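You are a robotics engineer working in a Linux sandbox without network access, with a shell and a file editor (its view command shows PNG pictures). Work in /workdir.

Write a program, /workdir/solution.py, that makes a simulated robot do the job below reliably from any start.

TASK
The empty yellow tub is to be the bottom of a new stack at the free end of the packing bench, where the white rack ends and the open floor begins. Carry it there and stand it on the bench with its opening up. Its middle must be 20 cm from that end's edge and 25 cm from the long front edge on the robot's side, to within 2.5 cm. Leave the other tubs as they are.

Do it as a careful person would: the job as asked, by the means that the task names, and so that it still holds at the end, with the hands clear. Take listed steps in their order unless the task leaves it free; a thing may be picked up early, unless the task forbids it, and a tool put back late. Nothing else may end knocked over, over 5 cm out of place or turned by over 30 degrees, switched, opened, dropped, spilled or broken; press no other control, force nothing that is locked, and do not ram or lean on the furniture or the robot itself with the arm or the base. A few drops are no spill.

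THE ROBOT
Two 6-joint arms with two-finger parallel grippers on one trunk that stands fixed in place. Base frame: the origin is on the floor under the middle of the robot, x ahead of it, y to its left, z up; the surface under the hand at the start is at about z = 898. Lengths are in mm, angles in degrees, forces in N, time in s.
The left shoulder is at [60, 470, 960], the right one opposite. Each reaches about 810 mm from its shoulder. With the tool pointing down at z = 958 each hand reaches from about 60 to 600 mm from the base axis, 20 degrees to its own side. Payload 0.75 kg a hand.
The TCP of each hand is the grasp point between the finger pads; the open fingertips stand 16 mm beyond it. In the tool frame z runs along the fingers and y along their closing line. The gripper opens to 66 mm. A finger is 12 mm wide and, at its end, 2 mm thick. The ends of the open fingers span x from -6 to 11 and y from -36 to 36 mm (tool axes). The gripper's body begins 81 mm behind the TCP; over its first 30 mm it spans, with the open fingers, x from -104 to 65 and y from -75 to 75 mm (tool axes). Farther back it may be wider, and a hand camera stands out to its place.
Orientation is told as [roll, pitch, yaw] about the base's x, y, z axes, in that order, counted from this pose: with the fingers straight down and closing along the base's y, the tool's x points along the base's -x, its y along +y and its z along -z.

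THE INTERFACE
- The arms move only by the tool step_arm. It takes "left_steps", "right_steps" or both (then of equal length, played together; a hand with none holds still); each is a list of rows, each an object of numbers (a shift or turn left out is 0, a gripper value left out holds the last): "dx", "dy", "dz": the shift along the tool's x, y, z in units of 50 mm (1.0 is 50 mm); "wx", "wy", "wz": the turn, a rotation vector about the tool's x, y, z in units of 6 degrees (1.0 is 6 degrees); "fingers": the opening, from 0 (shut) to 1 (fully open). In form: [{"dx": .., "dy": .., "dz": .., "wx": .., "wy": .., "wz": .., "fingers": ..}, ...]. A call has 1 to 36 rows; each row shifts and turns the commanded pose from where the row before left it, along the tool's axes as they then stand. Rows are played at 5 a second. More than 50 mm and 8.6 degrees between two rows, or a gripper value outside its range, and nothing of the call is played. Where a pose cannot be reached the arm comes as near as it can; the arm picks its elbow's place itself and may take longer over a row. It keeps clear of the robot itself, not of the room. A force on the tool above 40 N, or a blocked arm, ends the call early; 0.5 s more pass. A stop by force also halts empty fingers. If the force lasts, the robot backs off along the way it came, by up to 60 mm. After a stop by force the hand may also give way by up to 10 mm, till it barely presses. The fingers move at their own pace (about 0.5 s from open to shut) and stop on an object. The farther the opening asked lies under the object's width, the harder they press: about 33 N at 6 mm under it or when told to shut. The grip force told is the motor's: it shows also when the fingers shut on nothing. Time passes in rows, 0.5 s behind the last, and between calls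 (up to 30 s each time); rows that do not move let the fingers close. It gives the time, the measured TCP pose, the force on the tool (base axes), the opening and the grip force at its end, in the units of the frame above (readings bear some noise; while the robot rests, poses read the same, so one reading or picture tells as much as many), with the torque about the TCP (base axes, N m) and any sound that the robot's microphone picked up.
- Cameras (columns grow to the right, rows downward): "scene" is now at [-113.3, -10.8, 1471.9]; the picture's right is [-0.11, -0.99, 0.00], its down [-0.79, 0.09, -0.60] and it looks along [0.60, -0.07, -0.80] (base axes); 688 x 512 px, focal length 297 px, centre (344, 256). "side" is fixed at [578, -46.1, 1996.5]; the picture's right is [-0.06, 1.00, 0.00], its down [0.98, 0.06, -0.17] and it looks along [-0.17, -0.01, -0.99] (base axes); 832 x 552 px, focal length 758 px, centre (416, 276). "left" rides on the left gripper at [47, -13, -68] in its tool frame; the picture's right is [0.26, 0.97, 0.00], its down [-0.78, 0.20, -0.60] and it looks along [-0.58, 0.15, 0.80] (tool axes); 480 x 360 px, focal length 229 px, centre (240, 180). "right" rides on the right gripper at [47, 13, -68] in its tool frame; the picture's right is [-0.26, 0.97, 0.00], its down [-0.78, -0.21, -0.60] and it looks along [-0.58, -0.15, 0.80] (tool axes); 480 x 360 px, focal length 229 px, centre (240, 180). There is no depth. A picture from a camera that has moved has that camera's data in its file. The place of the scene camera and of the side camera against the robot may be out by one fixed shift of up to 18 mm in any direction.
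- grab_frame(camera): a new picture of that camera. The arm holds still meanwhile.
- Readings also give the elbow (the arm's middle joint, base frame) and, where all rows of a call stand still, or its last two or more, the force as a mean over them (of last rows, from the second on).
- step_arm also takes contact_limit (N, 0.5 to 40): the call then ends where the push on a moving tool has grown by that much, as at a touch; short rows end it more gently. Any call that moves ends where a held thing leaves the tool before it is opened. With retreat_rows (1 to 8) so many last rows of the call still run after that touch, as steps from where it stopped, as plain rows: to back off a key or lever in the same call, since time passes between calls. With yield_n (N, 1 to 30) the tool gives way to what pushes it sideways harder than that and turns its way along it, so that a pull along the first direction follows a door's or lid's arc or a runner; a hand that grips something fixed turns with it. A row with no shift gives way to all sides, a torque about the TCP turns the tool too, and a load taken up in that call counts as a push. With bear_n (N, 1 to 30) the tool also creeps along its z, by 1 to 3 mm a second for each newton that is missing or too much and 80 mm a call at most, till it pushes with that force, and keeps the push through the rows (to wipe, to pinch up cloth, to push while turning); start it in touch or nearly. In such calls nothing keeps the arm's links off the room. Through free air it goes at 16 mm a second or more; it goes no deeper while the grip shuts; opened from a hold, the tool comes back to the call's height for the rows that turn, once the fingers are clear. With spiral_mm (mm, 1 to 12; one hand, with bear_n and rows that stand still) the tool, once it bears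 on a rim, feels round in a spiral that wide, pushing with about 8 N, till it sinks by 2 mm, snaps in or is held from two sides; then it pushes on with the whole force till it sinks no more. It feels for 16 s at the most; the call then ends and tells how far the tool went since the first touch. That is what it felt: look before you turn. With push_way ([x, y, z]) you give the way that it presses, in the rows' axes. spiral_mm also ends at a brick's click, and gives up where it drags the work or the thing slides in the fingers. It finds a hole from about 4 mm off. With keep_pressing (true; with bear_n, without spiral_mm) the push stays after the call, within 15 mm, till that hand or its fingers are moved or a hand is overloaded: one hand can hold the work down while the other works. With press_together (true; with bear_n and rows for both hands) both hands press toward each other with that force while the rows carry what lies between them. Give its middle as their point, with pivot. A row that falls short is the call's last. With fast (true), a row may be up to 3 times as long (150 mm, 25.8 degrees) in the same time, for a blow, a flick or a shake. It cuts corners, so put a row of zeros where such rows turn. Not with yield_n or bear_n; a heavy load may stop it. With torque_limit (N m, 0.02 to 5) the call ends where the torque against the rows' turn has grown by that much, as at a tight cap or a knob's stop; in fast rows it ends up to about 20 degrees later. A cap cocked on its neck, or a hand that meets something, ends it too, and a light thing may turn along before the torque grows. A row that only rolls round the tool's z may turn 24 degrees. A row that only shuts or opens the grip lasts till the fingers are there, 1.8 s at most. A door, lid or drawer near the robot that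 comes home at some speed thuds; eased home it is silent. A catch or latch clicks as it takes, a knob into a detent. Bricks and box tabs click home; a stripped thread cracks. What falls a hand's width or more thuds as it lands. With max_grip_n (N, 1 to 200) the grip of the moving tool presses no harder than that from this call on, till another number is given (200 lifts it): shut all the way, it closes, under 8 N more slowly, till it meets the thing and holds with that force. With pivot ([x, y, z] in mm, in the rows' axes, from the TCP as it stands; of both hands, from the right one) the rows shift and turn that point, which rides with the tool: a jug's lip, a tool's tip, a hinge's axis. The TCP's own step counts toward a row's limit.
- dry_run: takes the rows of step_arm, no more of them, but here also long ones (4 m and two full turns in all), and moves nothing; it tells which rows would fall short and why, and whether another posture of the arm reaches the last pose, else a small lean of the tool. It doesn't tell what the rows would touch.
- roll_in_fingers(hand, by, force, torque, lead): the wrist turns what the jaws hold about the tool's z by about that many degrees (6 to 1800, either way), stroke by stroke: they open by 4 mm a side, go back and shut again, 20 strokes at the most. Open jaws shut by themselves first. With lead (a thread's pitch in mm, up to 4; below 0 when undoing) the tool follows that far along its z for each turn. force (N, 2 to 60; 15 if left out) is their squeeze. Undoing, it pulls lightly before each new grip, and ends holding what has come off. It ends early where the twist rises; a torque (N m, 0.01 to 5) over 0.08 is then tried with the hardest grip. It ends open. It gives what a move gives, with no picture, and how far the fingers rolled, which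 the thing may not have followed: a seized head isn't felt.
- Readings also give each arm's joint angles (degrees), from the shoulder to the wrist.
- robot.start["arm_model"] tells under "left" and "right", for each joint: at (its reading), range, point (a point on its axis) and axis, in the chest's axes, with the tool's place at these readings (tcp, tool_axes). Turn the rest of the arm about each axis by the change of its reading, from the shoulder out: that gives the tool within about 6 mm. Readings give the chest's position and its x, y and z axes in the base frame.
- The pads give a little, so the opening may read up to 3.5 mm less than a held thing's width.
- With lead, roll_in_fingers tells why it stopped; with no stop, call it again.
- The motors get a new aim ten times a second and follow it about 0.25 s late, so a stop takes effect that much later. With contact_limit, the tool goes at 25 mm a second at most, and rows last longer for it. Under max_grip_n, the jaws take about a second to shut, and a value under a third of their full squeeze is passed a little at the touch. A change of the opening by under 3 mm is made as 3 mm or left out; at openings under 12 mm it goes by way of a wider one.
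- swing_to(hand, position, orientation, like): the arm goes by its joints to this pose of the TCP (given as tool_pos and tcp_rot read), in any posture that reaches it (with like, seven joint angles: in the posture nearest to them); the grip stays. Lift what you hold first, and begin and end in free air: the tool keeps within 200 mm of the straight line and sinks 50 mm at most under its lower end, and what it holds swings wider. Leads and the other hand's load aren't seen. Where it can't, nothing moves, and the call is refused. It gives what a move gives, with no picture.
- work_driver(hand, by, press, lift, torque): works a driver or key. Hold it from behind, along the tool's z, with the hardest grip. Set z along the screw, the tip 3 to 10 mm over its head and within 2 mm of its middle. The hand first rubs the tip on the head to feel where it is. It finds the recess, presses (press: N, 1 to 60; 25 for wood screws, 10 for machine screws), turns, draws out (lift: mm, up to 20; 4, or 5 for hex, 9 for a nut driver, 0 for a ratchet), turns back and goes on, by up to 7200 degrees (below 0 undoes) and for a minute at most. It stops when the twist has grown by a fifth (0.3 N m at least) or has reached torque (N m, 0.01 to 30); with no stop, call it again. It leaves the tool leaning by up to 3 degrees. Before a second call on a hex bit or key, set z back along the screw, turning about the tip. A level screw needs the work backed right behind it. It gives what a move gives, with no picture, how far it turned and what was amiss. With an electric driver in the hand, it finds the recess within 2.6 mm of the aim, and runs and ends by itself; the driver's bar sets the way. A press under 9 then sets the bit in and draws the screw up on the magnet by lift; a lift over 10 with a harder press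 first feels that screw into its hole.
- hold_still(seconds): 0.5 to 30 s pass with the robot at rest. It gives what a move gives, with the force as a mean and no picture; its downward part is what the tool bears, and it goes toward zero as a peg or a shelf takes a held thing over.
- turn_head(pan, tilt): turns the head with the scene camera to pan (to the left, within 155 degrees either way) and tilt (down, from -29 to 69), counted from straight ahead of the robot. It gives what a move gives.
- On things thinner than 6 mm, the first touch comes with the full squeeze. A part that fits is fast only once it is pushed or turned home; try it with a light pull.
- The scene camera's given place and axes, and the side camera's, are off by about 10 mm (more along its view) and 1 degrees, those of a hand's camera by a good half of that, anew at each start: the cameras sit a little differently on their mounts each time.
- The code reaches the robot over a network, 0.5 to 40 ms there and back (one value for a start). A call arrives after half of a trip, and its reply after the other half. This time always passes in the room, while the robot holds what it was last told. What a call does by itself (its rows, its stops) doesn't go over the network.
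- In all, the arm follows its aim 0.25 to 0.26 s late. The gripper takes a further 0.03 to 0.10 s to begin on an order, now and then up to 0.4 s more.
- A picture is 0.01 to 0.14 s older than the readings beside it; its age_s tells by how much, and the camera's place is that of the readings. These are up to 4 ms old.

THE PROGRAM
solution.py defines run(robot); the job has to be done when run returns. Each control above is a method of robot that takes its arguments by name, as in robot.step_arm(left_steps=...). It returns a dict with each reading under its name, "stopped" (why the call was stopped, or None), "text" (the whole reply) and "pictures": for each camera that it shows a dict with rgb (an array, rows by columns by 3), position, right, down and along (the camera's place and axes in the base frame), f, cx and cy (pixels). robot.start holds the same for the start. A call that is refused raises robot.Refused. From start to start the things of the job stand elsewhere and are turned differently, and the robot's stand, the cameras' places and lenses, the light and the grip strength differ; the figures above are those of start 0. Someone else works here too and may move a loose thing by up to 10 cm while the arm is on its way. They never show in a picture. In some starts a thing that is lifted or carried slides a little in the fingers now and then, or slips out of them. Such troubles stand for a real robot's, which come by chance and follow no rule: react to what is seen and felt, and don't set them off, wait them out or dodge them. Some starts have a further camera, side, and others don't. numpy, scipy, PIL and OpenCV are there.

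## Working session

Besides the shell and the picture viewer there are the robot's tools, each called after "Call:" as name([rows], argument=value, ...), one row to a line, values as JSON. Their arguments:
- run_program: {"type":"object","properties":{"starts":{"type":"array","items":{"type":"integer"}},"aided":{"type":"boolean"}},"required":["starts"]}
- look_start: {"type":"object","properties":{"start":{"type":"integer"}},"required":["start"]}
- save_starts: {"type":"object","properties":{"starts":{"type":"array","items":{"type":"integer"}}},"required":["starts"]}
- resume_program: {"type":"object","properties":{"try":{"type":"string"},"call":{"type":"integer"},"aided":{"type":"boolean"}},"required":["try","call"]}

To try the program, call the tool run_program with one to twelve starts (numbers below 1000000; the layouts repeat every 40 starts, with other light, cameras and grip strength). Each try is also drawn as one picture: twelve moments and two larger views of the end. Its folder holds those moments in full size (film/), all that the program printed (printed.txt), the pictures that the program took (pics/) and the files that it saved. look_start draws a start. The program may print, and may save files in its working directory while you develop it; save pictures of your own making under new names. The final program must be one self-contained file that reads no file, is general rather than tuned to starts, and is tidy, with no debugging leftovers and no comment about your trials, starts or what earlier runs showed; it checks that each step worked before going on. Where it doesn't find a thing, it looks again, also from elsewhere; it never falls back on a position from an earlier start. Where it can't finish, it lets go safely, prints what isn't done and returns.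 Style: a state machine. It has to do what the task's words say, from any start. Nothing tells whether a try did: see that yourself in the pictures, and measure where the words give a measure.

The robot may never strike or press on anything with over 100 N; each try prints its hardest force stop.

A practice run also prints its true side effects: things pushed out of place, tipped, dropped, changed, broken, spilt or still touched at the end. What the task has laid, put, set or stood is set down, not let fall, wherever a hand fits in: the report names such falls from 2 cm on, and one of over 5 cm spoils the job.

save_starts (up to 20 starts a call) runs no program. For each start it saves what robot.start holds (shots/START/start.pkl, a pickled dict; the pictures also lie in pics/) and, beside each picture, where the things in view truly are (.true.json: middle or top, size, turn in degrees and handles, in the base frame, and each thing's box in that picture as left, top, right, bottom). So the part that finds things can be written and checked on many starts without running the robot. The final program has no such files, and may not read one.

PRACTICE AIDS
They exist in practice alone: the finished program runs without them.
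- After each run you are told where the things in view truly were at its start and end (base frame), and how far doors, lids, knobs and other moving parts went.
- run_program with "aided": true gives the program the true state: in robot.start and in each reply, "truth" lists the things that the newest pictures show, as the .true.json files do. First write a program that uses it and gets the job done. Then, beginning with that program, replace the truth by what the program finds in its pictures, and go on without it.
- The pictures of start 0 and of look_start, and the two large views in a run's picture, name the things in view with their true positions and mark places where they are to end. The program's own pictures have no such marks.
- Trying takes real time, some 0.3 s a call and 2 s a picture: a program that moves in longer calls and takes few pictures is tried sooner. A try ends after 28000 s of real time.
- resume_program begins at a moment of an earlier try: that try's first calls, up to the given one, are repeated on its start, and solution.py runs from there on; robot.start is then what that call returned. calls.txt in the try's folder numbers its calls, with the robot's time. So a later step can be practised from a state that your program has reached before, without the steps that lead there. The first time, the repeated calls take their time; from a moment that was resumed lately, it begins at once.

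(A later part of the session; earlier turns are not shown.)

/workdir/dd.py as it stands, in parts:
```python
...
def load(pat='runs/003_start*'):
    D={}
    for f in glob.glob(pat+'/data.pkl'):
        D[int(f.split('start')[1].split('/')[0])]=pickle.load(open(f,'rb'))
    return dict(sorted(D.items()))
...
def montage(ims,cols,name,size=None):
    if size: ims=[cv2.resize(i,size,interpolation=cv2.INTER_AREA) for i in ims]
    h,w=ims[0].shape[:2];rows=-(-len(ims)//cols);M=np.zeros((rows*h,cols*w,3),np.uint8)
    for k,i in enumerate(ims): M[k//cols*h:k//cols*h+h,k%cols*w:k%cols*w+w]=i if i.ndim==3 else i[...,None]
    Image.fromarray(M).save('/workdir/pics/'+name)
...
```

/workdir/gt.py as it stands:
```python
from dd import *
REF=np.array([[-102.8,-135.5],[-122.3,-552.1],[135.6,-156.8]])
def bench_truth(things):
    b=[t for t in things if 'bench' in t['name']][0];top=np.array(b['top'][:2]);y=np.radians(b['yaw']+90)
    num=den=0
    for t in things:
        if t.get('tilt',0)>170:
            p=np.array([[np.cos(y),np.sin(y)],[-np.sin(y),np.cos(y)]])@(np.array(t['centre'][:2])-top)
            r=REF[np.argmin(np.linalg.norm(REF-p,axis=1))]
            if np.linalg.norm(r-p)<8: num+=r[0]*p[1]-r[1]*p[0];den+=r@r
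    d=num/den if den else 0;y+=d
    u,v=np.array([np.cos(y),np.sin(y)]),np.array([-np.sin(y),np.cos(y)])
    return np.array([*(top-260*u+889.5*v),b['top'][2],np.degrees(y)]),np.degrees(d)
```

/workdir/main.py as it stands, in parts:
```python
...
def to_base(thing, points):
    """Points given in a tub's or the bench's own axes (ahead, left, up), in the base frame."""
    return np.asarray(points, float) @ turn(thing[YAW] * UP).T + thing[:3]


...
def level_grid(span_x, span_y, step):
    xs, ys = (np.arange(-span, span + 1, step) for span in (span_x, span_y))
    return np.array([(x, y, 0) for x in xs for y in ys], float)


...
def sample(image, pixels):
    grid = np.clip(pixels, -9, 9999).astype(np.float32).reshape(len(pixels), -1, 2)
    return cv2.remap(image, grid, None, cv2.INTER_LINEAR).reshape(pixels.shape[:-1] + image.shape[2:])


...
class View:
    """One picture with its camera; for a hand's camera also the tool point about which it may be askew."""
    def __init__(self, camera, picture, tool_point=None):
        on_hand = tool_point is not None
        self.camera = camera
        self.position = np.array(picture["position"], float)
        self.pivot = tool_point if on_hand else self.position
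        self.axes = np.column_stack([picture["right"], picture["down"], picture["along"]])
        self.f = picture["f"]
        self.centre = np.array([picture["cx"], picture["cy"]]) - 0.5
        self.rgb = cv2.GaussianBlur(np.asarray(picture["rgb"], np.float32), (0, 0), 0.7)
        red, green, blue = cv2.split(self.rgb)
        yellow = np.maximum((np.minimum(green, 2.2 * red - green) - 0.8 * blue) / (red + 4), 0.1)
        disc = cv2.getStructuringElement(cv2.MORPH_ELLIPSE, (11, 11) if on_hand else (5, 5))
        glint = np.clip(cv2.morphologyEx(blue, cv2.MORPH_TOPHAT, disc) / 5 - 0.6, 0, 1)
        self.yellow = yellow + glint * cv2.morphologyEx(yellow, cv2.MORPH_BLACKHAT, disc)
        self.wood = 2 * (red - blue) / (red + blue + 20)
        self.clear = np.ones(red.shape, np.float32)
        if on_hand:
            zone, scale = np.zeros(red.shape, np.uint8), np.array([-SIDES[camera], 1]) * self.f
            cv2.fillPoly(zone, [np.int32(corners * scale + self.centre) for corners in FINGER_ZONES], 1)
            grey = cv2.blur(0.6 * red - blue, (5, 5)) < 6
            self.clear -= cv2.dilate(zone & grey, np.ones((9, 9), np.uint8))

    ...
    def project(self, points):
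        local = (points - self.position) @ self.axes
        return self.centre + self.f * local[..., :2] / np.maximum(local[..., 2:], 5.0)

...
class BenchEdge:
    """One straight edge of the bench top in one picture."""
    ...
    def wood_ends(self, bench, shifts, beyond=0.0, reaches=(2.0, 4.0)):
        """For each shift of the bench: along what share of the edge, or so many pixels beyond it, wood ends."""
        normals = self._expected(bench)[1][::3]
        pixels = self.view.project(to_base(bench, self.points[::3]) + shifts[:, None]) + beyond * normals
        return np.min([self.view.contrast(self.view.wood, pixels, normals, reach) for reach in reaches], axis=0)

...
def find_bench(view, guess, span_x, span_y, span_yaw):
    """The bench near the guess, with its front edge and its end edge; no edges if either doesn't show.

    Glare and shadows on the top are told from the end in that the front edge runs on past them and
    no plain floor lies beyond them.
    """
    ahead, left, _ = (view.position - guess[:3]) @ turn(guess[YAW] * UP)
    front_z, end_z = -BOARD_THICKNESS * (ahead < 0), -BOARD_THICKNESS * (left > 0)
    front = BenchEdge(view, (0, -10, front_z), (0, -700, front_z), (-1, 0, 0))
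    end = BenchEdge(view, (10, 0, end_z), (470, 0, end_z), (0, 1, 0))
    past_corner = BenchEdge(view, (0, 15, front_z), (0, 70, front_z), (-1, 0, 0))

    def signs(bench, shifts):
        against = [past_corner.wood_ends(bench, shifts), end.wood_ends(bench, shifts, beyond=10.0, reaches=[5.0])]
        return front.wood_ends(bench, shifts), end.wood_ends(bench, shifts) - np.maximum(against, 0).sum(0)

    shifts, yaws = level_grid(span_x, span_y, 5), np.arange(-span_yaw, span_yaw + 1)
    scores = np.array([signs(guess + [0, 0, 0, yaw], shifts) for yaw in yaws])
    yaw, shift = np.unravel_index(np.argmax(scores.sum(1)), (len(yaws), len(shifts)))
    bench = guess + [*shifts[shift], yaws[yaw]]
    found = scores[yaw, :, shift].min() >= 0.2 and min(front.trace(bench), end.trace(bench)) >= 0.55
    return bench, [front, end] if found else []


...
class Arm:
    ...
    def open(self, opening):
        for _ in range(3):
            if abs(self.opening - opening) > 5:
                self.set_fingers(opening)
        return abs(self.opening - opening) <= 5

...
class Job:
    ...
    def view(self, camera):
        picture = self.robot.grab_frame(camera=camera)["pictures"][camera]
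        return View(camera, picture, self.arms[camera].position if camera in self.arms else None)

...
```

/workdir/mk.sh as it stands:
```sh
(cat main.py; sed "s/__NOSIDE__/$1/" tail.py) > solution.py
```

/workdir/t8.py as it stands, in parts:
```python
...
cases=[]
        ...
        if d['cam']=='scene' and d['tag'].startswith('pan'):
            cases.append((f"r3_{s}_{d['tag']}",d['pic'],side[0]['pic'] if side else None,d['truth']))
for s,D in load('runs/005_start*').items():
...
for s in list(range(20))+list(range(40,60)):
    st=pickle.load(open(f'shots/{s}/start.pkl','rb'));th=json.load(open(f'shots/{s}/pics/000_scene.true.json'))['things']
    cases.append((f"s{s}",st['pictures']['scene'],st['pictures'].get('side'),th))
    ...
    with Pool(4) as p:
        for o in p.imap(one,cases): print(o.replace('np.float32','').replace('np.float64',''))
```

```bash
cd /workdir && python3 - <<'EOF'
import re
s=open('t8.py').read()
s=s.replace("side[0]['pic'] if side else None,d['truth'])","side[0]['pic'] if side else None,[x['truth'] for x in D if any('bench' in t['name'] for t in x['truth'])][0])")
s=s.replace("th=json.load(open(f'shots/{s}/pics/000_scene.true.json'))['things']","th=json.load(open(f'shots/{s}/pics/000_side.true.json'))['things']")
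s=s.replace("p.imap(one,cases)","p.imap(one,cases[int(sys.argv[1]):])")
open('t8.py','w').write(s)
EOF
time python3 t8.py 21
```

```text
r3_7_pan-25    [12.5 -4.9 -9.   0.3] [(0.92), (0.83)] side [ 2.5  5.1 -9.   0.3] [(0.79), (0.92)] 2.5s
r3_7_pan25     [22.5  0.1 -9.   0.3] [(0.92), (0.92)] side [ 2.5  5.1 -9.   0.3] [(0.79), (0.92)] 2.7s
r3_7_pan0      [12.5 -4.9 -9.   0.3] [(0.92), (0.86)] side [ 2.5  5.1 -9.   0.3] [(0.79), (0.92)] 2.7s
r3_10_pan-25   [17.7 16.6 -6.   0.9] [(0.92), (0.9)] side [-17.3  11.6  -6.   -0.1] [(0.89), (0.92)] 2.8s
r3_10_pan25    [17.7 31.6 -6.  -1.1] [(0.92), (0.92)] side [-17.3  11.6  -6.   -0.1] [(0.89), (0.92)] 2.5s
r3_10_pan0     [17.7 21.6 -6.  -0.1] [(0.92), (0.91)] side [-17.3  11.6  -6.   -0.1] [(0.89), (0.92)] 2.5s
r3_13_pan-25   [-0.6  0.8  6.  -0.6] [(0.92), (0.81)] side [14.4 15.8  6.  -0.6] [(0.68), (0.88)] 2.7s
r3_13_pan25    [14.4 -9.2  6.  -0.6] [(0.91), (0.86)] side [14.4 15.8  6.  -0.6] [(0.68), (0.88)] 2.6s
r3_13_pan0     [ 4.4 -4.2  6.  -0.6] [(0.92), (0.78)] side [14.4 15.8  6.  -0.6] [(0.68), (0.88)] 2.7s
r3_17_pan-25   [-4.7 -7.6 -4.  -1.3] [(0.92), (0.92)] side [ 5.3 12.4 -4.  -0.3] [(0.91), (0.92)] 2.7s
r3_17_pan25    [  5.3 -17.6  -4.   -0.3] [(0.92), (0.92)] side [ 5.3 12.4 -4.  -0.3] [(0.91), (0.92)] 2.7s
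r3_17_pan0     [ -9.7 -17.6  -4.   -0.3] [(0.92), (0.91)] side [ 5.3 12.4 -4.  -0.3] [(0.91), (0.92)] 2.8s
r3_19_pan-25   [ 14.2 -11.8  -9.   -0.1] [(0.92), (0.92)] side [ 4.2 -1.8 -9.  -0.1] [] 2.4s
r3_19_pan25    [29.2 -6.8 -9.  -0.1] [(0.92), (0.92)] side [ 4.2 -1.8 -9.  -0.1] [] 2.4s
r3_19_pan0     [ 19.2 -11.8  -9.   -0.1] [(0.92), (0.92)] side [ 4.2 -1.8 -9.  -0.1] [] 2.7s
r5_6           [24.4  9.1  6.   1.4] [(0.92), (0.92)] side [ 9.4  9.1  6.  -0.6] [(0.9), (0.87)] 2.8s
r5_17          [ -9.7 -12.6  -4.   -0.3] [(0.92), (0.9)] side [10.3 12.4 -4.  -0.3] [(0.91), (0.92)] 2.9s
s0             [ -4.2 -11.9   2.    0. ] [(0.92), (0.92)] side [-4.2 -6.9  2.   0. ] [(0.82), (0.92)] 2.7s
s1             [-11.7  -1.3  -8.    1.3] [(0.92), (0.92)] side [ 3.3  8.7 -8.  -0.7] [(0.89), (0.92)] 2.7s
s2             [-1.5 11.2  2.   0. ] [(0.92), (0.82)] side [13.5  6.2  2.  -1. ] [] 2.6s
s3             [-11.    8.9   3.    0.1] [(0.92), (0.67)] side [4.  8.9 3.  0.1] [(0.84), (0.92)] 2.8s
s4             [-13.1   1.9   5.    0.7] [(0.92), (0.61)] side [11.9 21.9  5.   0.7] [(0.85), (0.74)] 2.7s
s5             [ 20.1  36.1 -10.   -1. ] [(0.92), (0.91)] side [ -9.9  21.1 -10.   -1. ] [(0.66), (0.92)] 2.4s
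s6             [24.4  9.1  6.   0.4] [(0.92), (0.72)] side [ 9.4  9.1  6.  -0.6] [(0.81), (0.87)] 2.7s
s7             [ 7.5 -9.9 -9.   1.3] [(0.92), (0.83)] side [ 2.5  0.1 -9.   0.3] [(0.8), (0.85)] 2.5s
s8             [ 6.5  4.2  8.  -1. ] [(0.92), (0.86)] side [-8.5  4.2  8.  -1. ] [(0.82), (0.85)] 2.6s
s9             [35.4  3.7 -9.  -1.8] [(0.92), (0.75)] side [ 0.4 13.7 -9.  -0.8] [(0.87), (0.92)] 2.7s
s10            [21.2 26.1 -6.  -1.1] [(0.91), (0.59)] side [-13.8  16.1  -6.   -1.1] [(0.8), (0.92)] 2.6s
s11            [   4.8 -224.7   -5.     1.4] [] 2.4s
s12            [ -9.8 -26.7  10.   -0. ] [(0.92), (0.67)] side [ -4.8 -21.7  10.   -0. ] [(0.74), (0.92)] 2.6s
s13            [-4.4 -5.8  6.   0. ] [(0.92), (0.78)] side [ 5.6 14.2  6.  -1. ] [(0.68), (0.88)] 2.6s
s14            [16.9 27.1 -8.   0.8] [(0.92), (0.61)] side [-8.1 17.1 -8.  -1.2] [(0.84), (0.92)] 2.7s
s15            [ 2.   6.5 -3.   0.5] [(0.92), (0.59)] side [-18.    6.5  -3.    0.5] [] 2.5s
s16            [-13.7  22.5   0.    0. ] [(0.92), (0.7)] side [-18.7  17.5   0.    0. ] [] 2.5s
s17            [  53.9 -257.9   -4.    -6.2] [] 2.4s
s18            [ 5.6 -0.4 -6.  -0.6] [(0.92), (0.65)] side [ 0.6 14.6 -6.  -1.6] [(0.85), (0.89)] 2.2s
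s19            [ 17.6 -12.4  -9.   -0. ] [(0.92), (0.92)] side [ 7.6 -2.4 -9.  -0. ] [] 2.5s
s40            [ 5.8 13.1  2.   1. ] [(0.92), (0.88)] side [ 0.8 13.1  2.   0. ] [(0.68), (0.91)] 2.4s
s41            [22.3  4.5 -8.   0. ] [(0.92), (0.92)] side [-2.7 -5.5 -8.  -1. ] [(0.56), (0.92)] 2.5s
s42            [  3.5 -18.8   2.   -1. ] [(0.92), (0.73)] side [ 13.5 -13.8   2.   -1. ] [(0.67), (0.9)] 2.5s
s43            [  -6.  -151.1    3.     0.1] [] 2.5s
s44            [-13.   10.5   5.    0. ] [(0.92), (0.71)] side [-8.   0.5  5.   0. ] [(0.9), (0.92)] 2.6s
s45            [-16.6  -8.1 -10.   -0.2] [(0.92), (0.7)] side [-16.6   6.9 -10.   -0.2] [(0.86), (0.92)] 2.7s
s46            [ 9.7 -7.6  6.  -1. ] [(0.92), (0.66)] side [-5.3  2.4  6.   0. ] [(0.9), (0.92)] 2.7s
s47            [16.5 21.8 -9.   1. ] [(0.92), (0.89)] side [ 16.5 -23.2  -9.   -1. ] [] 2.7s
s48            [  1.9 -16.    8.    0. ] [(0.92), (0.82)] side [ -3.1 -11.    8.   -1. ] [(0.71), (0.92)] 2.7s
s49            [ -36.5 -203.8   -9.     1. ] [] 2.7s
s50            [16.2 -3.9 -6.  -1.1] [(0.92), (0.92)] side [41.2 16.1 -6.  -1.1] [(0.8), (0.92)] 2.6s
s51            [-0.2 15.3 -5.   0.4] [(0.92), (0.71)] side [ 9.8  5.3 -5.  -0.6] [(0.9), (0.89)] 2.7s
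s52            [-10.3  31.7  10.    0.4] [(0.92), (0.66)] side [-5.3 31.7 10.   0.4] [(0.81), (0.89)] 2.6s
s53            [-29.4 -15.8   6.    1. ] [(0.92), (0.66)] side [-19.4  -5.8   6.    0. ] [] 2.7s
s54            [  19.3 -219.5   -8.    -3. ] [] 2.6s
s55            [  42.  -373.5   -3.    -2.5] [(0.89), (0.67)] side [  22.  -323.5   -3.     0.5] [(0.81), (0.64)] 2.5s
s56            [   7.6 -277.     0.    -0.1] [] 2.3s
s57            [-19.7  -2.6  -4.   -1.3] [(0.92), (0.78)] side [-19.7  22.4  -4.   -0.3] [(0.9), (0.92)] 2.4s
s58            [11.3 -2.5 -6.   0. ] [(0.92), (0.65)] side [ -8.7 -12.5  -6.    0. ] [(0.84), (0.81)] 2.6s
s59            [24.1  3.2 -9.  -1.1] [(0.92), (0.92)] side [34.1 23.2 -9.  -1.1] [(0.72), (0.92)] 2.5s
real	1m15.268s
user	1m56.173s
sys	0m32.842s
```

```bash
cd /workdir && cat > t9.py <<'EOF'
from t8 import *
C={c[0]:c for c in cases}
ims=[]
for n in ['s55','r3_19_pan0','s11']:
    _,pic,side,th=C[n]
    for p in (pic,side): ims.append(cv2.resize(gam(np.asarray(p['rgb'])),(688,480)))
montage(ims,2,'a.png')
EOF
python3 t9.py
```

```text
(no output)
```

View /workdir/pics/a.png

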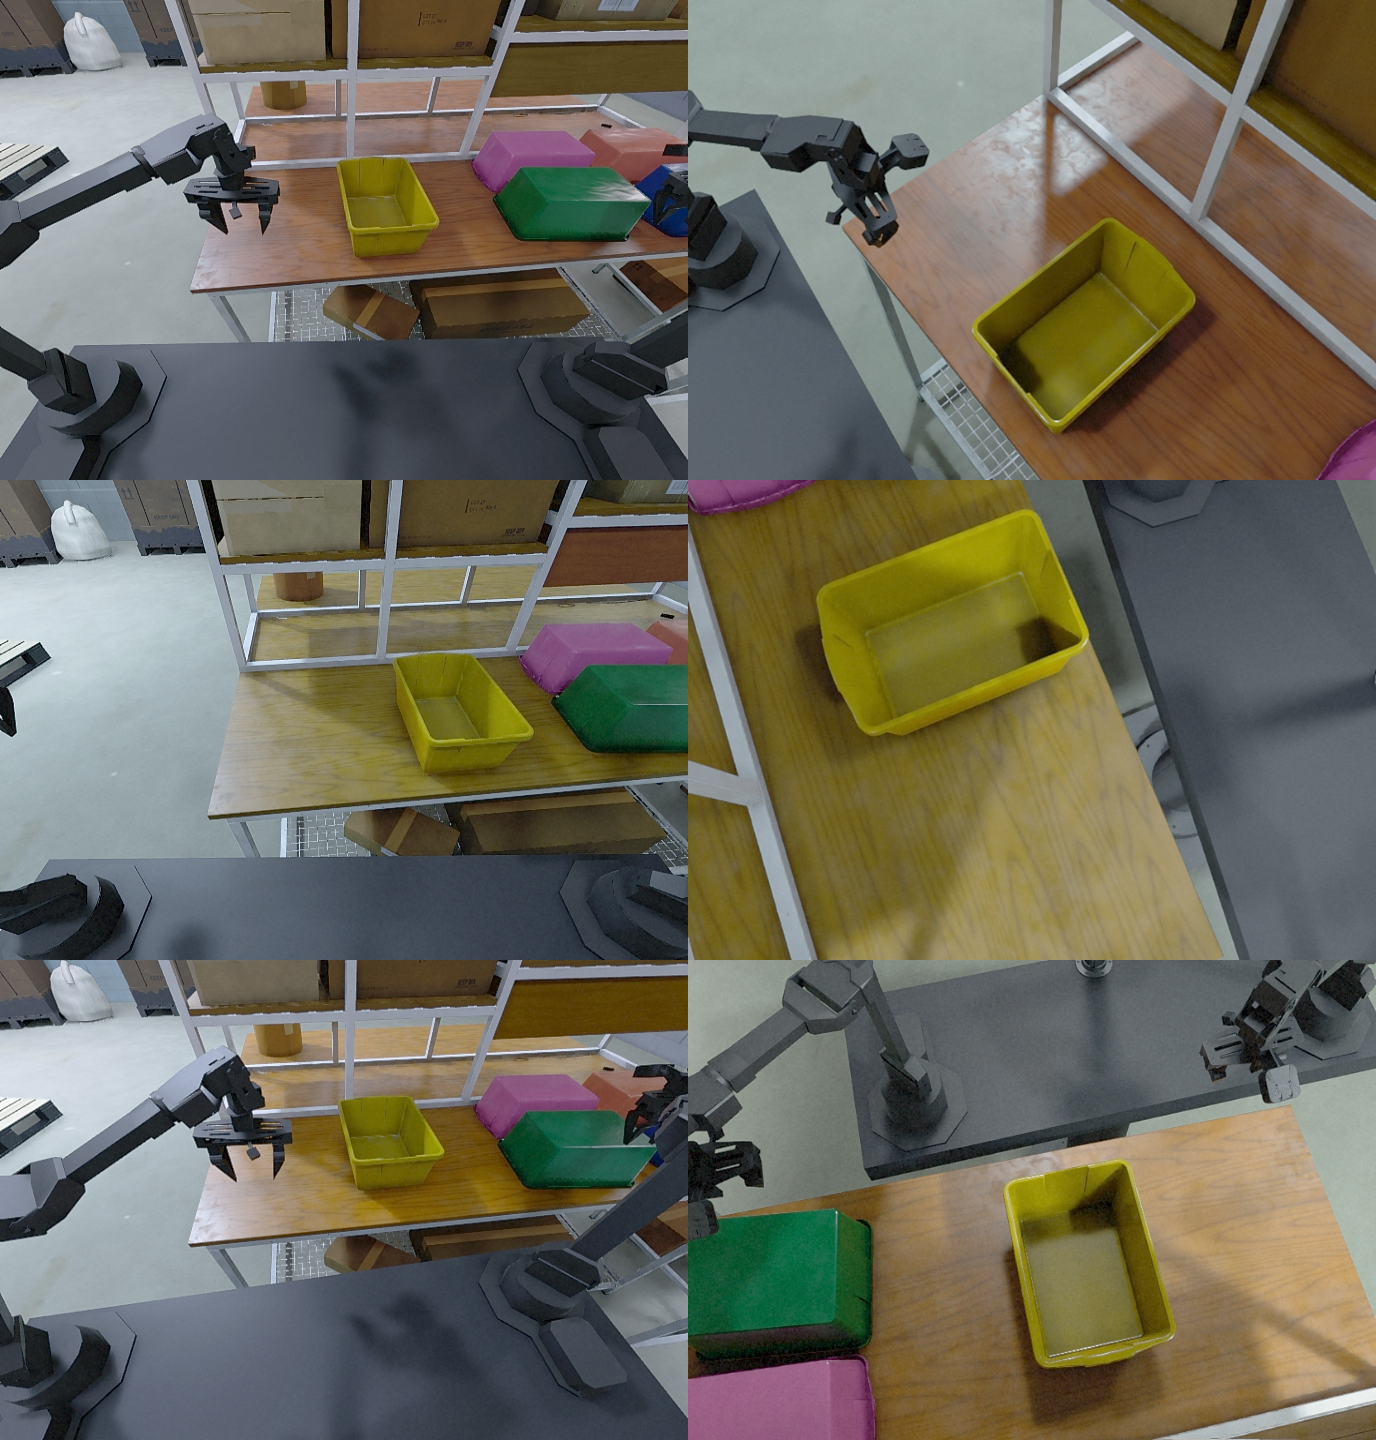

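```bash
cd /workdir && cat > t10.py <<'EOF'
from t8 import *
np.set_printoptions(suppress=True,linewidth=200)
R=[]
for name,pic,side,th in cases:
    if name.startswith('r3') and 'pan0' not in name: continue
    B,_=bench_truth(th);v=View('scene',pic)
    o=[]
    for y in (70,-50):
        P=v.project(to_base(B,np.linspace((30,y,0),(200,y,0),20)));o.append(np.median(sample(v.wood,P)))
    R.append(o)
R=np.array(R);print(np.sort(R[:,0]).round(2));print(np.sort(R[:,1]).round(2));print(np.sort(R[:,1]-R[:,0]).round(2))
EOF
python3 t10.py
```

```text
[-0.26 -0.2  -0.2  -0.2  -0.2  -0.2  -0.19 -0.17 -0.17 -0.17 -0.17 -0.17 -0.16 -0.15 -0.15 -0.14 -0.14 -0.14 -0.13 -0.13 -0.13 -0.13 -0.12 -0.12 -0.12 -0.12 -0.11 -0.1  -0.1  -0.1  -0.1  -0.1  -0.09
 -0.09 -0.09 -0.08 -0.07 -0.06 -0.06 -0.05 -0.04 -0.04 -0.04 -0.04 -0.04 -0.04 -0.01 -0.01 -0.01 -0.01  0.01  0.01  0.01  0.04]
[-0.19 -0.05 -0.04 -0.04 -0.04 -0.03 -0.03 -0.03 -0.01 -0.01 -0.01 -0.01  0.    0.02  0.02  0.03  0.03  0.03  0.04  0.04  0.05  0.05  0.05  0.06  0.06  0.06  0.07  0.07  0.08  0.08  0.08  0.08  0.09
  0.09  0.09  0.09  0.09  0.09  0.1   0.13  0.14  0.14  0.14  0.15  0.16  0.16  0.18  0.2   0.22  0.24  0.33  0.33  0.33  0.4 ]
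[0.04 0.04 0.05 0.05 0.07 0.07 0.07 0.08 0.1  0.1  0.12 0.12 0.12 0.13 0.13 0.13 0.13 0.13 0.13 0.13 0.13 0.13 0.14 0.15 0.16 0.16 0.16 0.17 0.18 0.18 0.18 0.19 0.19 0.19 0.2  0.2  0.21 0.21 0.21
 0.21 0.21 0.22 0.23 0.23 0.24 0.24 0.26 0.26 0.32 0.39 0.39 0.44 0.51 0.57]
```

```bash
cd /workdir && cat > t10.py <<'EOF'
from t8 import *
np.set_printoptions(suppress=True,linewidth=200)
R=[];ims=[]
for name,pic,side,th in cases:
    if name.startswith('r3') and 'pan0' not in name: continue
    B,_=bench_truth(th);v=View('scene',pic)
    o=[]
    for y in (70,-50):
        P=v.project(to_base(B,np.linspace((30,y,0),(150,y,0),20)));o.append(np.median(sample(v.rgb,P),0))
    R.append(o)
    G=np.array([[(x,y,0) for y in range(150,-350,-3)] for x in range(520,-80,-4)],float)
    im=sample(np.asarray(pic['rgb'],np.float32),v.project(to_base(B,G))).astype(np.uint8).copy()
    cv2.putText(im,name,(2,12),0,.4,(255,255,255));ims.append(gam(im))
R=np.array(R);L=np.log(R);d=L[:,1]-L[:,0]
print('R-B',np.sort(d[:,0]-d[:,2]).round(2));print('R-G',np.sort(d[:,0]-d[:,1]).round(2));print('R',np.sort(d[:,0]).round(2))
print('2R-G-B',np.sort(2*d[:,0]-d[:,1]-d[:,2]).round(2))
montage(ims,9,'a.png')
EOF
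python3 t10.py
```

```text
R-B [0.02 0.03 0.03 0.04 0.06 0.06 0.06 0.06 0.07 0.08 0.08 0.08 0.09 0.09 0.09 0.1  0.11 0.13 0.13 0.13 0.14 0.14 0.14 0.14 0.14 0.15 0.15 0.15 0.16 0.16 0.16 0.17 0.17 0.17 0.18 0.18 0.19 0.19 0.19
 0.2  0.2  0.2  0.21 0.21 0.21 0.23 0.24 0.27 0.35 0.4  0.42 0.46 0.55 0.64]
R-G [0.06 0.06 0.07 0.08 0.08 0.09 0.09 0.09 0.11 0.11 0.11 0.11 0.13 0.13 0.13 0.13 0.13 0.13 0.14 0.14 0.14 0.14 0.14 0.14 0.15 0.15 0.15 0.15 0.16 0.16 0.17 0.17 0.17 0.17 0.17 0.17 0.17 0.17 0.18
 0.18 0.19 0.19 0.2  0.2  0.2  0.23 0.24 0.24 0.24 0.27 0.27 0.28 0.3  0.32]
R [0.05 0.06 0.06 0.08 0.11 0.14 0.16 0.18 0.18 0.2  0.2  0.21 0.22 0.24 0.24 0.25 0.26 0.26 0.27 0.28 0.29 0.3  0.3  0.32 0.32 0.33 0.33 0.33 0.33 0.33 0.34 0.34 0.35 0.36 0.38 0.38 0.39 0.39 0.4
 0.4  0.41 0.42 0.42 0.42 0.42 0.43 0.43 0.44 0.46 0.46 0.47 0.5  0.51 0.56]
2R-G-B [0.08 0.09 0.1  0.13 0.14 0.15 0.17 0.18 0.19 0.19 0.19 0.19 0.19 0.22 0.22 0.23 0.25 0.25 0.26 0.27 0.27 0.28 0.29 0.3  0.3  0.31 0.31 0.31 0.31 0.32 0.32 0.33 0.33 0.35 0.35 0.35 0.36 0.36 0.37
 0.37 0.38 0.38 0.4  0.41 0.44 0.44 0.45 0.51 0.59 0.67 0.69 0.74 0.85 0.96]
```

View /workdir/pics/a.png

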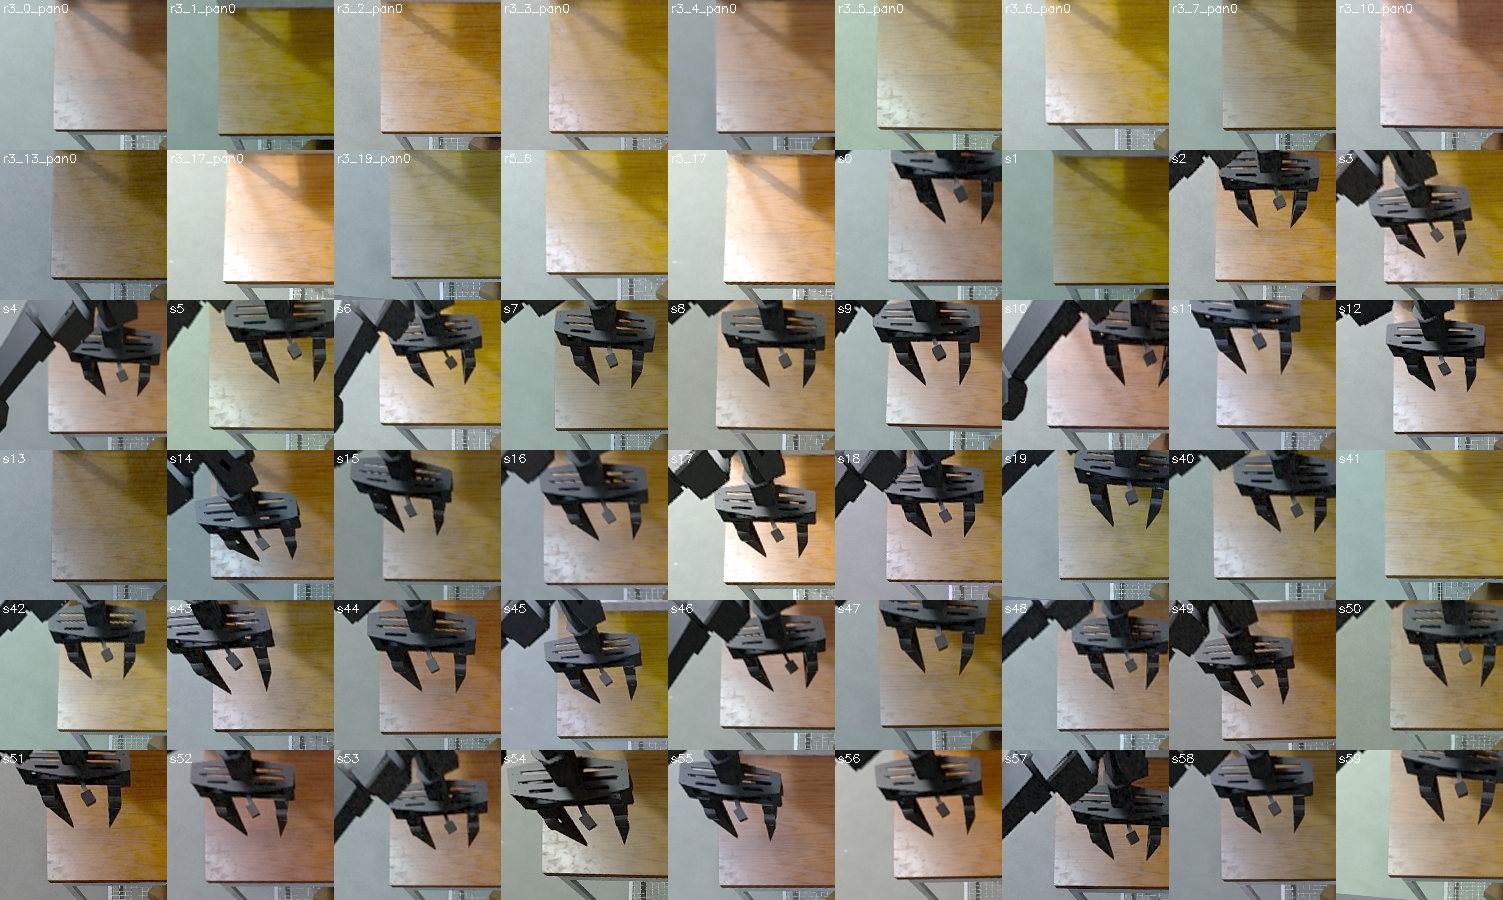

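```bash
cd /workdir && cat > t11.py <<'EOF'
from t8 import *
np.set_printoptions(suppress=True,linewidth=220)
def margins(c):
    name,pic,side,th=c
    B,_=bench_truth(th);view=View('scene',pic);r,g,b=cv2.split(view.rgb)
    out=[]
    w2=np.log((r+10)**2/((g+10)*(b+10)))
    for wood,tol in ((view.wood,0),(w2,0),(w2,1),(np.minimum(w2,.6),1)):
        view.wood=wood
        front = BenchEdge(view, (0, -10, -12), (0, -700, -12), (-1, 0, 0))
        end = BenchEdge(view, (10, 0, 0), (470, 0, 0), (0, 1, 0))
        past = BenchEdge(view, (0, 15, -12), (0, 70, -12), (-1, 0, 0))
        def signs(bench, shifts):
            a=past.wood_ends(bench,shifts,reaches=[6.0]) if tol else past.wood_ends(bench, shifts)
            against = [a, end.wood_ends(bench, shifts, beyond=10.0, reaches=[5.0])]
            return front.wood_ends(bench, shifts), end.wood_ends(bench, shifts) - np.maximum(against, 0).sum(0)
        guess=np.array([B[0],300,900,round(B[3])])
        shifts, yaws = level_grid(70, 320, 5), np.arange(-7, 8)
        sc = np.array([signs(guess + [0, 0, 0, yaw], shifts) for yaw in yaws])
        near=np.abs(guess[1]+shifts[:,1]-B[1])<60
        S=sc.sum(1);i=np.unravel_index(np.argmax(S*near),S.shape);j=np.unravel_index(np.argmax(S*~near),S.shape)
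        out.append([sc[i[0],0,i[1]],sc[i[0],1,i[1]],S[i]-S[j],sc[j[0],1,j[1]]])
    return name,np.array(out)
if __name__=='__main__':
    with Pool(2) as p: R=p.map(margins,[c for c in cases if not(c[0].startswith('r3') and 'pan25' in c[0])])
    for grp in 'rs':
        A=np.array([o for n,o in R if n[0]==grp])
        for k in range(A.shape[1]):
            print(grp,k,'front',np.sort(A[:,k,0])[:3].round(2),'end',np.sort(A[:,k,1])[:6].round(2),'margin',np.sort(A[:,k,2])[:8].round(2),'false end',np.sort(A[:,k,3])[-4:].round(2))
EOF
time python3 t11.py
```

```text
r 0 front [0.89 0.89 0.9 ] end [0.54 0.58 0.58 0.59 0.61 0.66] margin [0.44 0.49 0.5  0.54 0.55 0.56 0.58 0.58] false end [0.26 0.3  0.32 0.37]
r 1 front [0.9  0.9  0.91] end [0.77 0.79 0.81 0.82 0.84 0.85] margin [0.47 0.55 0.6  0.66 0.67 0.68 0.71 0.71] false end [0.36 0.36 0.37 0.51]
r 2 front [0.9 0.9 0.9] end [0.74 0.79 0.8  0.81 0.82 0.83] margin [0.46 0.55 0.65 0.78 0.8  0.8  0.82 0.84] false end [0.38 0.39 0.49 0.51]
r 3 front [0.9 0.9 0.9] end [0.74 0.79 0.8  0.8  0.81 0.83] margin [0.85 0.85 0.85 0.86 0.89 0.89 0.92 0.92] false end [0.04 0.04 0.05 0.05]
s 0 front [0.87 0.89 0.89] end [0.2  0.25 0.26 0.31 0.32 0.32] margin [-0.32 -0.21 -0.19 -0.17 -0.1  -0.03 -0.01 -0.  ] false end [0.62 0.65 0.69 0.7 ]
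s 1 front [0.8  0.87 0.89] end [0.35 0.38 0.49 0.51 0.51 0.52] margin [-0.12 -0.1  -0.1  -0.    0.11  0.14  0.14  0.14] false end [0.69 0.69 0.7  0.74]
s 2 front [0.8  0.86 0.87] end [0.35 0.4  0.45 0.49 0.49 0.51] margin [-0.03  0.04  0.06  0.14  0.14  0.15  0.18  0.2 ] false end [0.7  0.74 0.78 0.79]
s 3 front [0.8  0.86 0.86] end [0.35 0.38 0.45 0.49 0.49 0.51] margin [0.22 0.26 0.37 0.39 0.39 0.46 0.5  0.5 ] false end [0.53 0.53 0.6  0.67]
real	0m53.125s
user	1m39.550s
sys	0m1.198s
```

```bash
cd /workdir && python3 - <<'EOF'
s=open('main.py').read()
s=s.replace("self.wood = 2 * (red - blue) / (red + blue + 20)","self.wood = np.minimum(np.log((red + 10) ** 2 / ((green + 10) * (blue + 10))), 0.6)")
s=s.replace("""        against = [past_corner.wood_ends(bench, shifts), end.wood_ends(bench, shifts, beyond=10.0, reaches=[5.0])]
""","""        against = [past_corner.wood_ends(bench, shifts, reaches=[6.0]),
                   end.wood_ends(bench, shifts, beyond=10.0, reaches=[5.0])]
""")
s=s.replace(".min() >= 0.2 and",".min() >= 0.3 and")
open('main.py','w').write(s)
EOF
time python3 t8.py 0 | awk 'NR%3==0 || NR>36' | cut -c1-110
```

```text
r3_0_pan0      [ 5.9 -6.9  2.  -1. ] [(0.92), (0.92)] side [-4.1 -6.9  2.  -0. ] [(0.88), (0.92)] 2.3s
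r3_1_pan0      [-11.7  -1.3  -8.    0.3] [(0.92), (0.92)] side [-1.7  8.7 -8.   0.3] [(0.89), (0.92)] 2.2s
r3_2_pan0      [-9.   8.9  2.   0.5] [(0.92), (0.92)] side [-19.   -1.1   2.    0.5] [] 2.3s
r3_3_pan0      [-9.1  9.3  3.  -0. ] [(0.92), (0.92)] side [ 5.9  9.3  3.  -0. ] [(0.86), (0.92)] 2.4s
r3_4_pan0      [-13.1   1.9   5.    0.7] [(0.92), (0.92)] side [11.9 21.9  5.   0.7] [(0.88), (0.74)] 2.5s
r3_5_pan0      [ 17.7  31.7 -10.   -0.2] [(0.92), (0.92)] side [ -7.3  21.7 -10.   -1.2] [(0.92), (0.92)] 2.5s
r3_6_pan0      [29.4 14.1  6.  -0.6] [(0.92), (0.92)] side [ 9.4  9.1  6.  -0.6] [(0.9), (0.87)] 2.5s
r3_7_pan0      [17.5 -4.9 -9.   0.3] [(0.92), (0.85)] side [ 2.5  5.1 -9.   0.3] [(0.8), (0.92)] 2.4s
r3_10_pan0     [27.7 26.6 -6.  -1.1] [(0.92), (0.91)] side [-17.3  11.6  -6.   -0.1] [(0.89), (0.92)] 2.5s
r3_13_pan0     [-0.6 -9.2  6.   0.4] [(0.92), (0.78)] side [14.4 20.8  6.  -1.6] [(0.71), (0.88)] 2.6s
r3_17_pan0     [ -4.7 -12.6  -4.   -0.3] [(0.92), (0.91)] side [ 5.3 12.4 -4.  -0.3] [(0.86), (0.92)] 2.3s
r3_19_pan0     [ 19.2 -11.8  -9.   -0.1] [(0.92), (0.92)] side [ 4.2 -1.8 -9.  -0.1] [] 2.6s
r5_6           [29.4  9.1  6.   0.4] [(0.92), (0.92)] side [ 9.4  9.1  6.  -0.6] [(0.9), (0.87)] 2.6s
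r5_17          [ -4.7 -12.6  -4.   -0.3] [(0.92), (0.9)] side [ 5.3 12.4 -4.  -0.3] [(0.86), (0.92)] 2.6s
s0             [ 0.8 -6.9  2.   0. ] [(0.92), (0.92)] side [-4.2 -6.9  2.   0. ] [(0.82), (0.92)] 2.5s
s1             [-1.7 -1.3 -8.   0.3] [(0.92), (0.92)] side [ 3.3  8.7 -8.  -0.7] [(0.9), (0.92)] 2.6s
s2             [-1.5 16.2  2.   0. ] [(0.92), (0.83)] side [-6.5  6.2  2.  -1. ] [] 2.6s
s3             [-11.    8.9   3.    0.1] [(0.92), (0.67)] side [14.  13.9  3.  -0.9] [(0.85), (0.92)] 2.6s
s4             [-8.1  1.9  5.  -0.3] [(0.92), (0.58)] side [11.9 21.9  5.   0.7] [(0.84), (0.74)] 2.6s
s5             [ 15.1  31.1 -10.    0. ] [(0.92), (0.9)] side [ -9.9  21.1 -10.   -1. ] [(0.66), (0.92)] 2.7s
s6             [24.4  9.1  6.   0.4] [(0.92), (0.72)] side [ 9.4  9.1  6.  -0.6] [(0.8), (0.87)] 2.8s
s7             [ 7.5 -4.9 -9.   1.3] [(0.92), (0.8)] side [ 2.5  5.1 -9.   0.3] [(0.84), (0.85)] 2.7s
s8             [ 6.5  4.2  8.  -1. ] [(0.92), (0.86)] side [-8.5  4.2  8.  -1. ] [(0.82), (0.85)] 2.5s
s9             [30.4  3.7 -9.  -1.8] [(0.92), (0.74)] side [-9.6  8.7 -9.   0.2] [(0.86), (0.92)] 2.7s
s10            [26.2 26.1 -6.  -2.1] [(0.92), (0.56)] side [-13.8  16.1  -6.   -1.1] [(0.8), (0.92)] 2.7s
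s11            [24.8 10.3 -5.  -1.6] [(0.92), (0.68)] side [-10.2   5.3  -5.    0.4] [(0.92), (0.9)] 2.8s
s12            [-14.8 -26.7  10.   -0. ] [(0.92), (0.67)] side [ -4.8 -21.7  10.   -0. ] [(0.78), (0.92)] 2.6s
s13            [ 0.6 -5.8  6.   0. ] [(0.92), (0.77)] side [ 0.6 14.2  6.   0. ] [(0.66), (0.88)] 2.7s
s14            [11.9 27.1 -8.   0.8] [(0.92), (0.62)] side [-3.1 22.1 -8.  -1.2] [(0.87), (0.92)] 2.4s
s15            [ 2.  11.5 -3.  -0.5] [(0.92), (0.58)] side [-18.    6.5  -3.    0.5] [] 2.6s
s16            [-13.7  22.5   0.    0. ] [(0.92), (0.7)] side [-18.7  17.5   0.    0. ] [] 2.4s
s17            [ -1.1 -12.9  -4.   -1.2] [(0.92), (0.57)] side [ 3.9 12.1 -4.  -0.2] [(0.86), (0.92)] 2.7s
s18            [ 5.6 -0.4 -6.  -0.6] [(0.92), (0.65)] side [ 0.6 14.6 -6.  -1.6] [(0.85), (0.89)] 2.7s
s19            [ 17.6 -12.4  -9.   -0. ] [(0.92), (0.92)] side [ 2.6  7.6 -9.  -0. ] [] 2.3s
s40            [ 5.8 13.1  2.   1. ] [(0.92), (0.88)] side [ 5.8 18.1  2.  -1. ] [(0.67), (0.9)] 2.4s
s41            [22.3  4.5 -8.   0. ] [(0.92), (0.92)] side [-2.7 -5.5 -8.  -1. ] [(0.58), (0.92)] 2.7s
s42            [  3.5 -23.8   2.   -1. ] [(0.92), (0.73)] side [ 13.5 -13.8   2.   -1. ] [(0.67), (0.9)] 2.5s
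s43            [-6.   8.9  3.   0.1] [] 2.6s
s44            [-8.  10.5  5.   0. ] [(0.92), (0.7)] side [-13.    0.5   5.    1. ] [(0.91), (0.91)] 2.6s
s45            [-26.6 -13.1 -10.    0.8] [(0.92), (0.71)] side [-16.6   6.9 -10.   -0.2] [(0.86), (0.92)] 2.4s
s46            [ 9.7 -7.6  6.  -1. ] [(0.92), (0.66)] side [-5.3  7.4  6.   0. ] [(0.89), (0.92)] 2.3s
s47            [26.5 26.8 -9.   0. ] [(0.92), (0.88)] side [ 1.5 66.8 -9.  -1. ] [] 2.5s
s48            [ -8.1 -21.    8.    1. ] [(0.92), (0.84)] side [ 6.9 -6.   8.  -2. ] [(0.72), (0.92)] 2.6s
s49            [-26.5  -3.8  -9.    1. ] [] 2.6s
s50            [16.2 -3.9 -6.  -1.1] [(0.92), (0.92)] side [41.2 16.1 -6.  -1.1] [(0.8), (0.92)] 2.6s
s51            [-0.2 15.3 -5.   0.4] [(0.92), (0.72)] side [ 4.8  5.3 -5.  -0.6] [(0.9), (0.91)] 2.6s
s52            [-15.3  31.7  10.    0.4] [(0.92), (0.67)] side [ 4.7 36.7 10.  -0.6] [(0.8), (0.89)] 2.6s
s53            [-34.4 -15.8   6.    1. ] [(0.92), (0.64)] side [-19.4  -5.8   6.    0. ] [] 2.6s
s54            [39.3 35.5 -8.  -2. ] [(0.92), (0.57)] side [ -5.7 -14.5  -8.    0. ] [] 2.7s
s55            [-18.    1.5  -3.    0.5] [] 2.6s
s56            [  7.6 -27.    0.    0.9] [(0.92), (0.7)] side [ 2.6  8.   0.  -0.1] [(0.82), (0.92)] 2.4s
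s57            [-29.7  -2.6  -4.   -0.3] [(0.92), (0.76)] side [-19.7  22.4  -4.   -0.3] [(0.9), (0.92)] 2.5s
s58            [11.3 -2.5 -6.   0. ] [(0.92), (0.65)] side [ -8.7 -12.5  -6.    0. ] [(0.84), (0.81)] 2.7s
s59            [19.1  3.2 -9.  -1.1] [(0.92), (0.91)] side [24.1 18.2 -9.  -0.1] [(0.75), (0.92)] 2.7s
real	1m39.911s
user	2m27.909s
sys	0m49.761s
```

```bash
cd /workdir && sh mk.sh False && python3 -c "import solution"
```

```text
(no output)
```

Call:
run_program(starts=[17,4,19,3], aided=true)

```text
start 17: the program ran to its end; ended at 142 s after 107 calls; force stops 0; side effects: none; picture: runs/007_start17/film.png
truly, at the start (base frame, mm): storage tub middle [609.0, -298.0, 973.0], turned -1.0 degrees; packing bench top [594.0, -570.0, 904.0], turned -91.0 degrees; storage tub middle [489.0, -705.0, 973.0], turned -98.0 degrees; storage tub middle [464.0, -1121.0, 973.0], turned 88.0 degrees
truly, at the end (base frame, mm): storage tub middle [590.0, 110.0, 973.0], turned -1.0 degrees; packing bench top [594.0, -570.0, 904.0], turned -91.0 degrees; storage tub middle [489.0, -705.0, 973.0], turned -98.0 degrees

start 4: the program ran to its end; ended at 81 s after 60 calls; force stops 0; side effects: none; picture: runs/007_start4/film.png
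truly, at the start (base frame, mm): storage tub middle [529.0, -389.0, 961.0], turned 0.0 degrees; packing bench top [563.0, -615.0, 895.0], turned -90.0 degrees; storage tub middle [461.0, -751.0, 961.0], turned -97.0 degrees
truly, at the end (base frame, mm): storage tub middle [551.0, 77.0, 961.0], turned 0.0 degrees; packing bench top [563.0, -615.0, 895.0], turned -90.0 degrees; storage tub middle [461.0, -751.0, 961.0], turned -97.0 degrees

start 19: the program ran to its end; ended at 151 s after 107 calls; force stops 0; side effects: none; picture: runs/007_start19/film.png
truly, at the start (base frame, mm): storage tub middle [480.0, -226.0, 978.0], turned 6.0 degrees; packing bench top [584.0, -570.0, 909.0], turned -84.0 degrees
truly, at the end (base frame, mm): storage tub middle [506.0, 111.0, 978.0], turned 8.0 degrees; packing bench top [584.0, -570.0, 909.0], turned -84.0 degrees; storage tub middle [496.0, -716.0, 978.0], turned -91.0 degrees

start 3: the program ran to its end; ended at 148 s after 111 calls; force stops 0; side effects: none; picture: runs/007_start3/film.png
truly, at the start (base frame, mm): storage tub middle [527.0, -220.0, 966.0], turned -5.0 degrees; packing bench top [536.0, -603.0, 897.0], turned -95.0 degrees; storage tub middle [421.0, -730.0, 966.0], turned -102.0 degrees; storage tub middle [657.0, -772.0, 966.0], turned 81.0 degrees; storage tub middle [365.0, -1143.0, 966.0], turned 84.0 degrees
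truly, at the end (base frame, mm): storage tub middle [586.0, 71.0, 966.0], turned -6.0 degrees; packing bench top [536.0, -603.0, 897.0], turned -95.0 degrees; storage tub middle [421.0, -730.0, 966.0], turned -102.0 degrees
```

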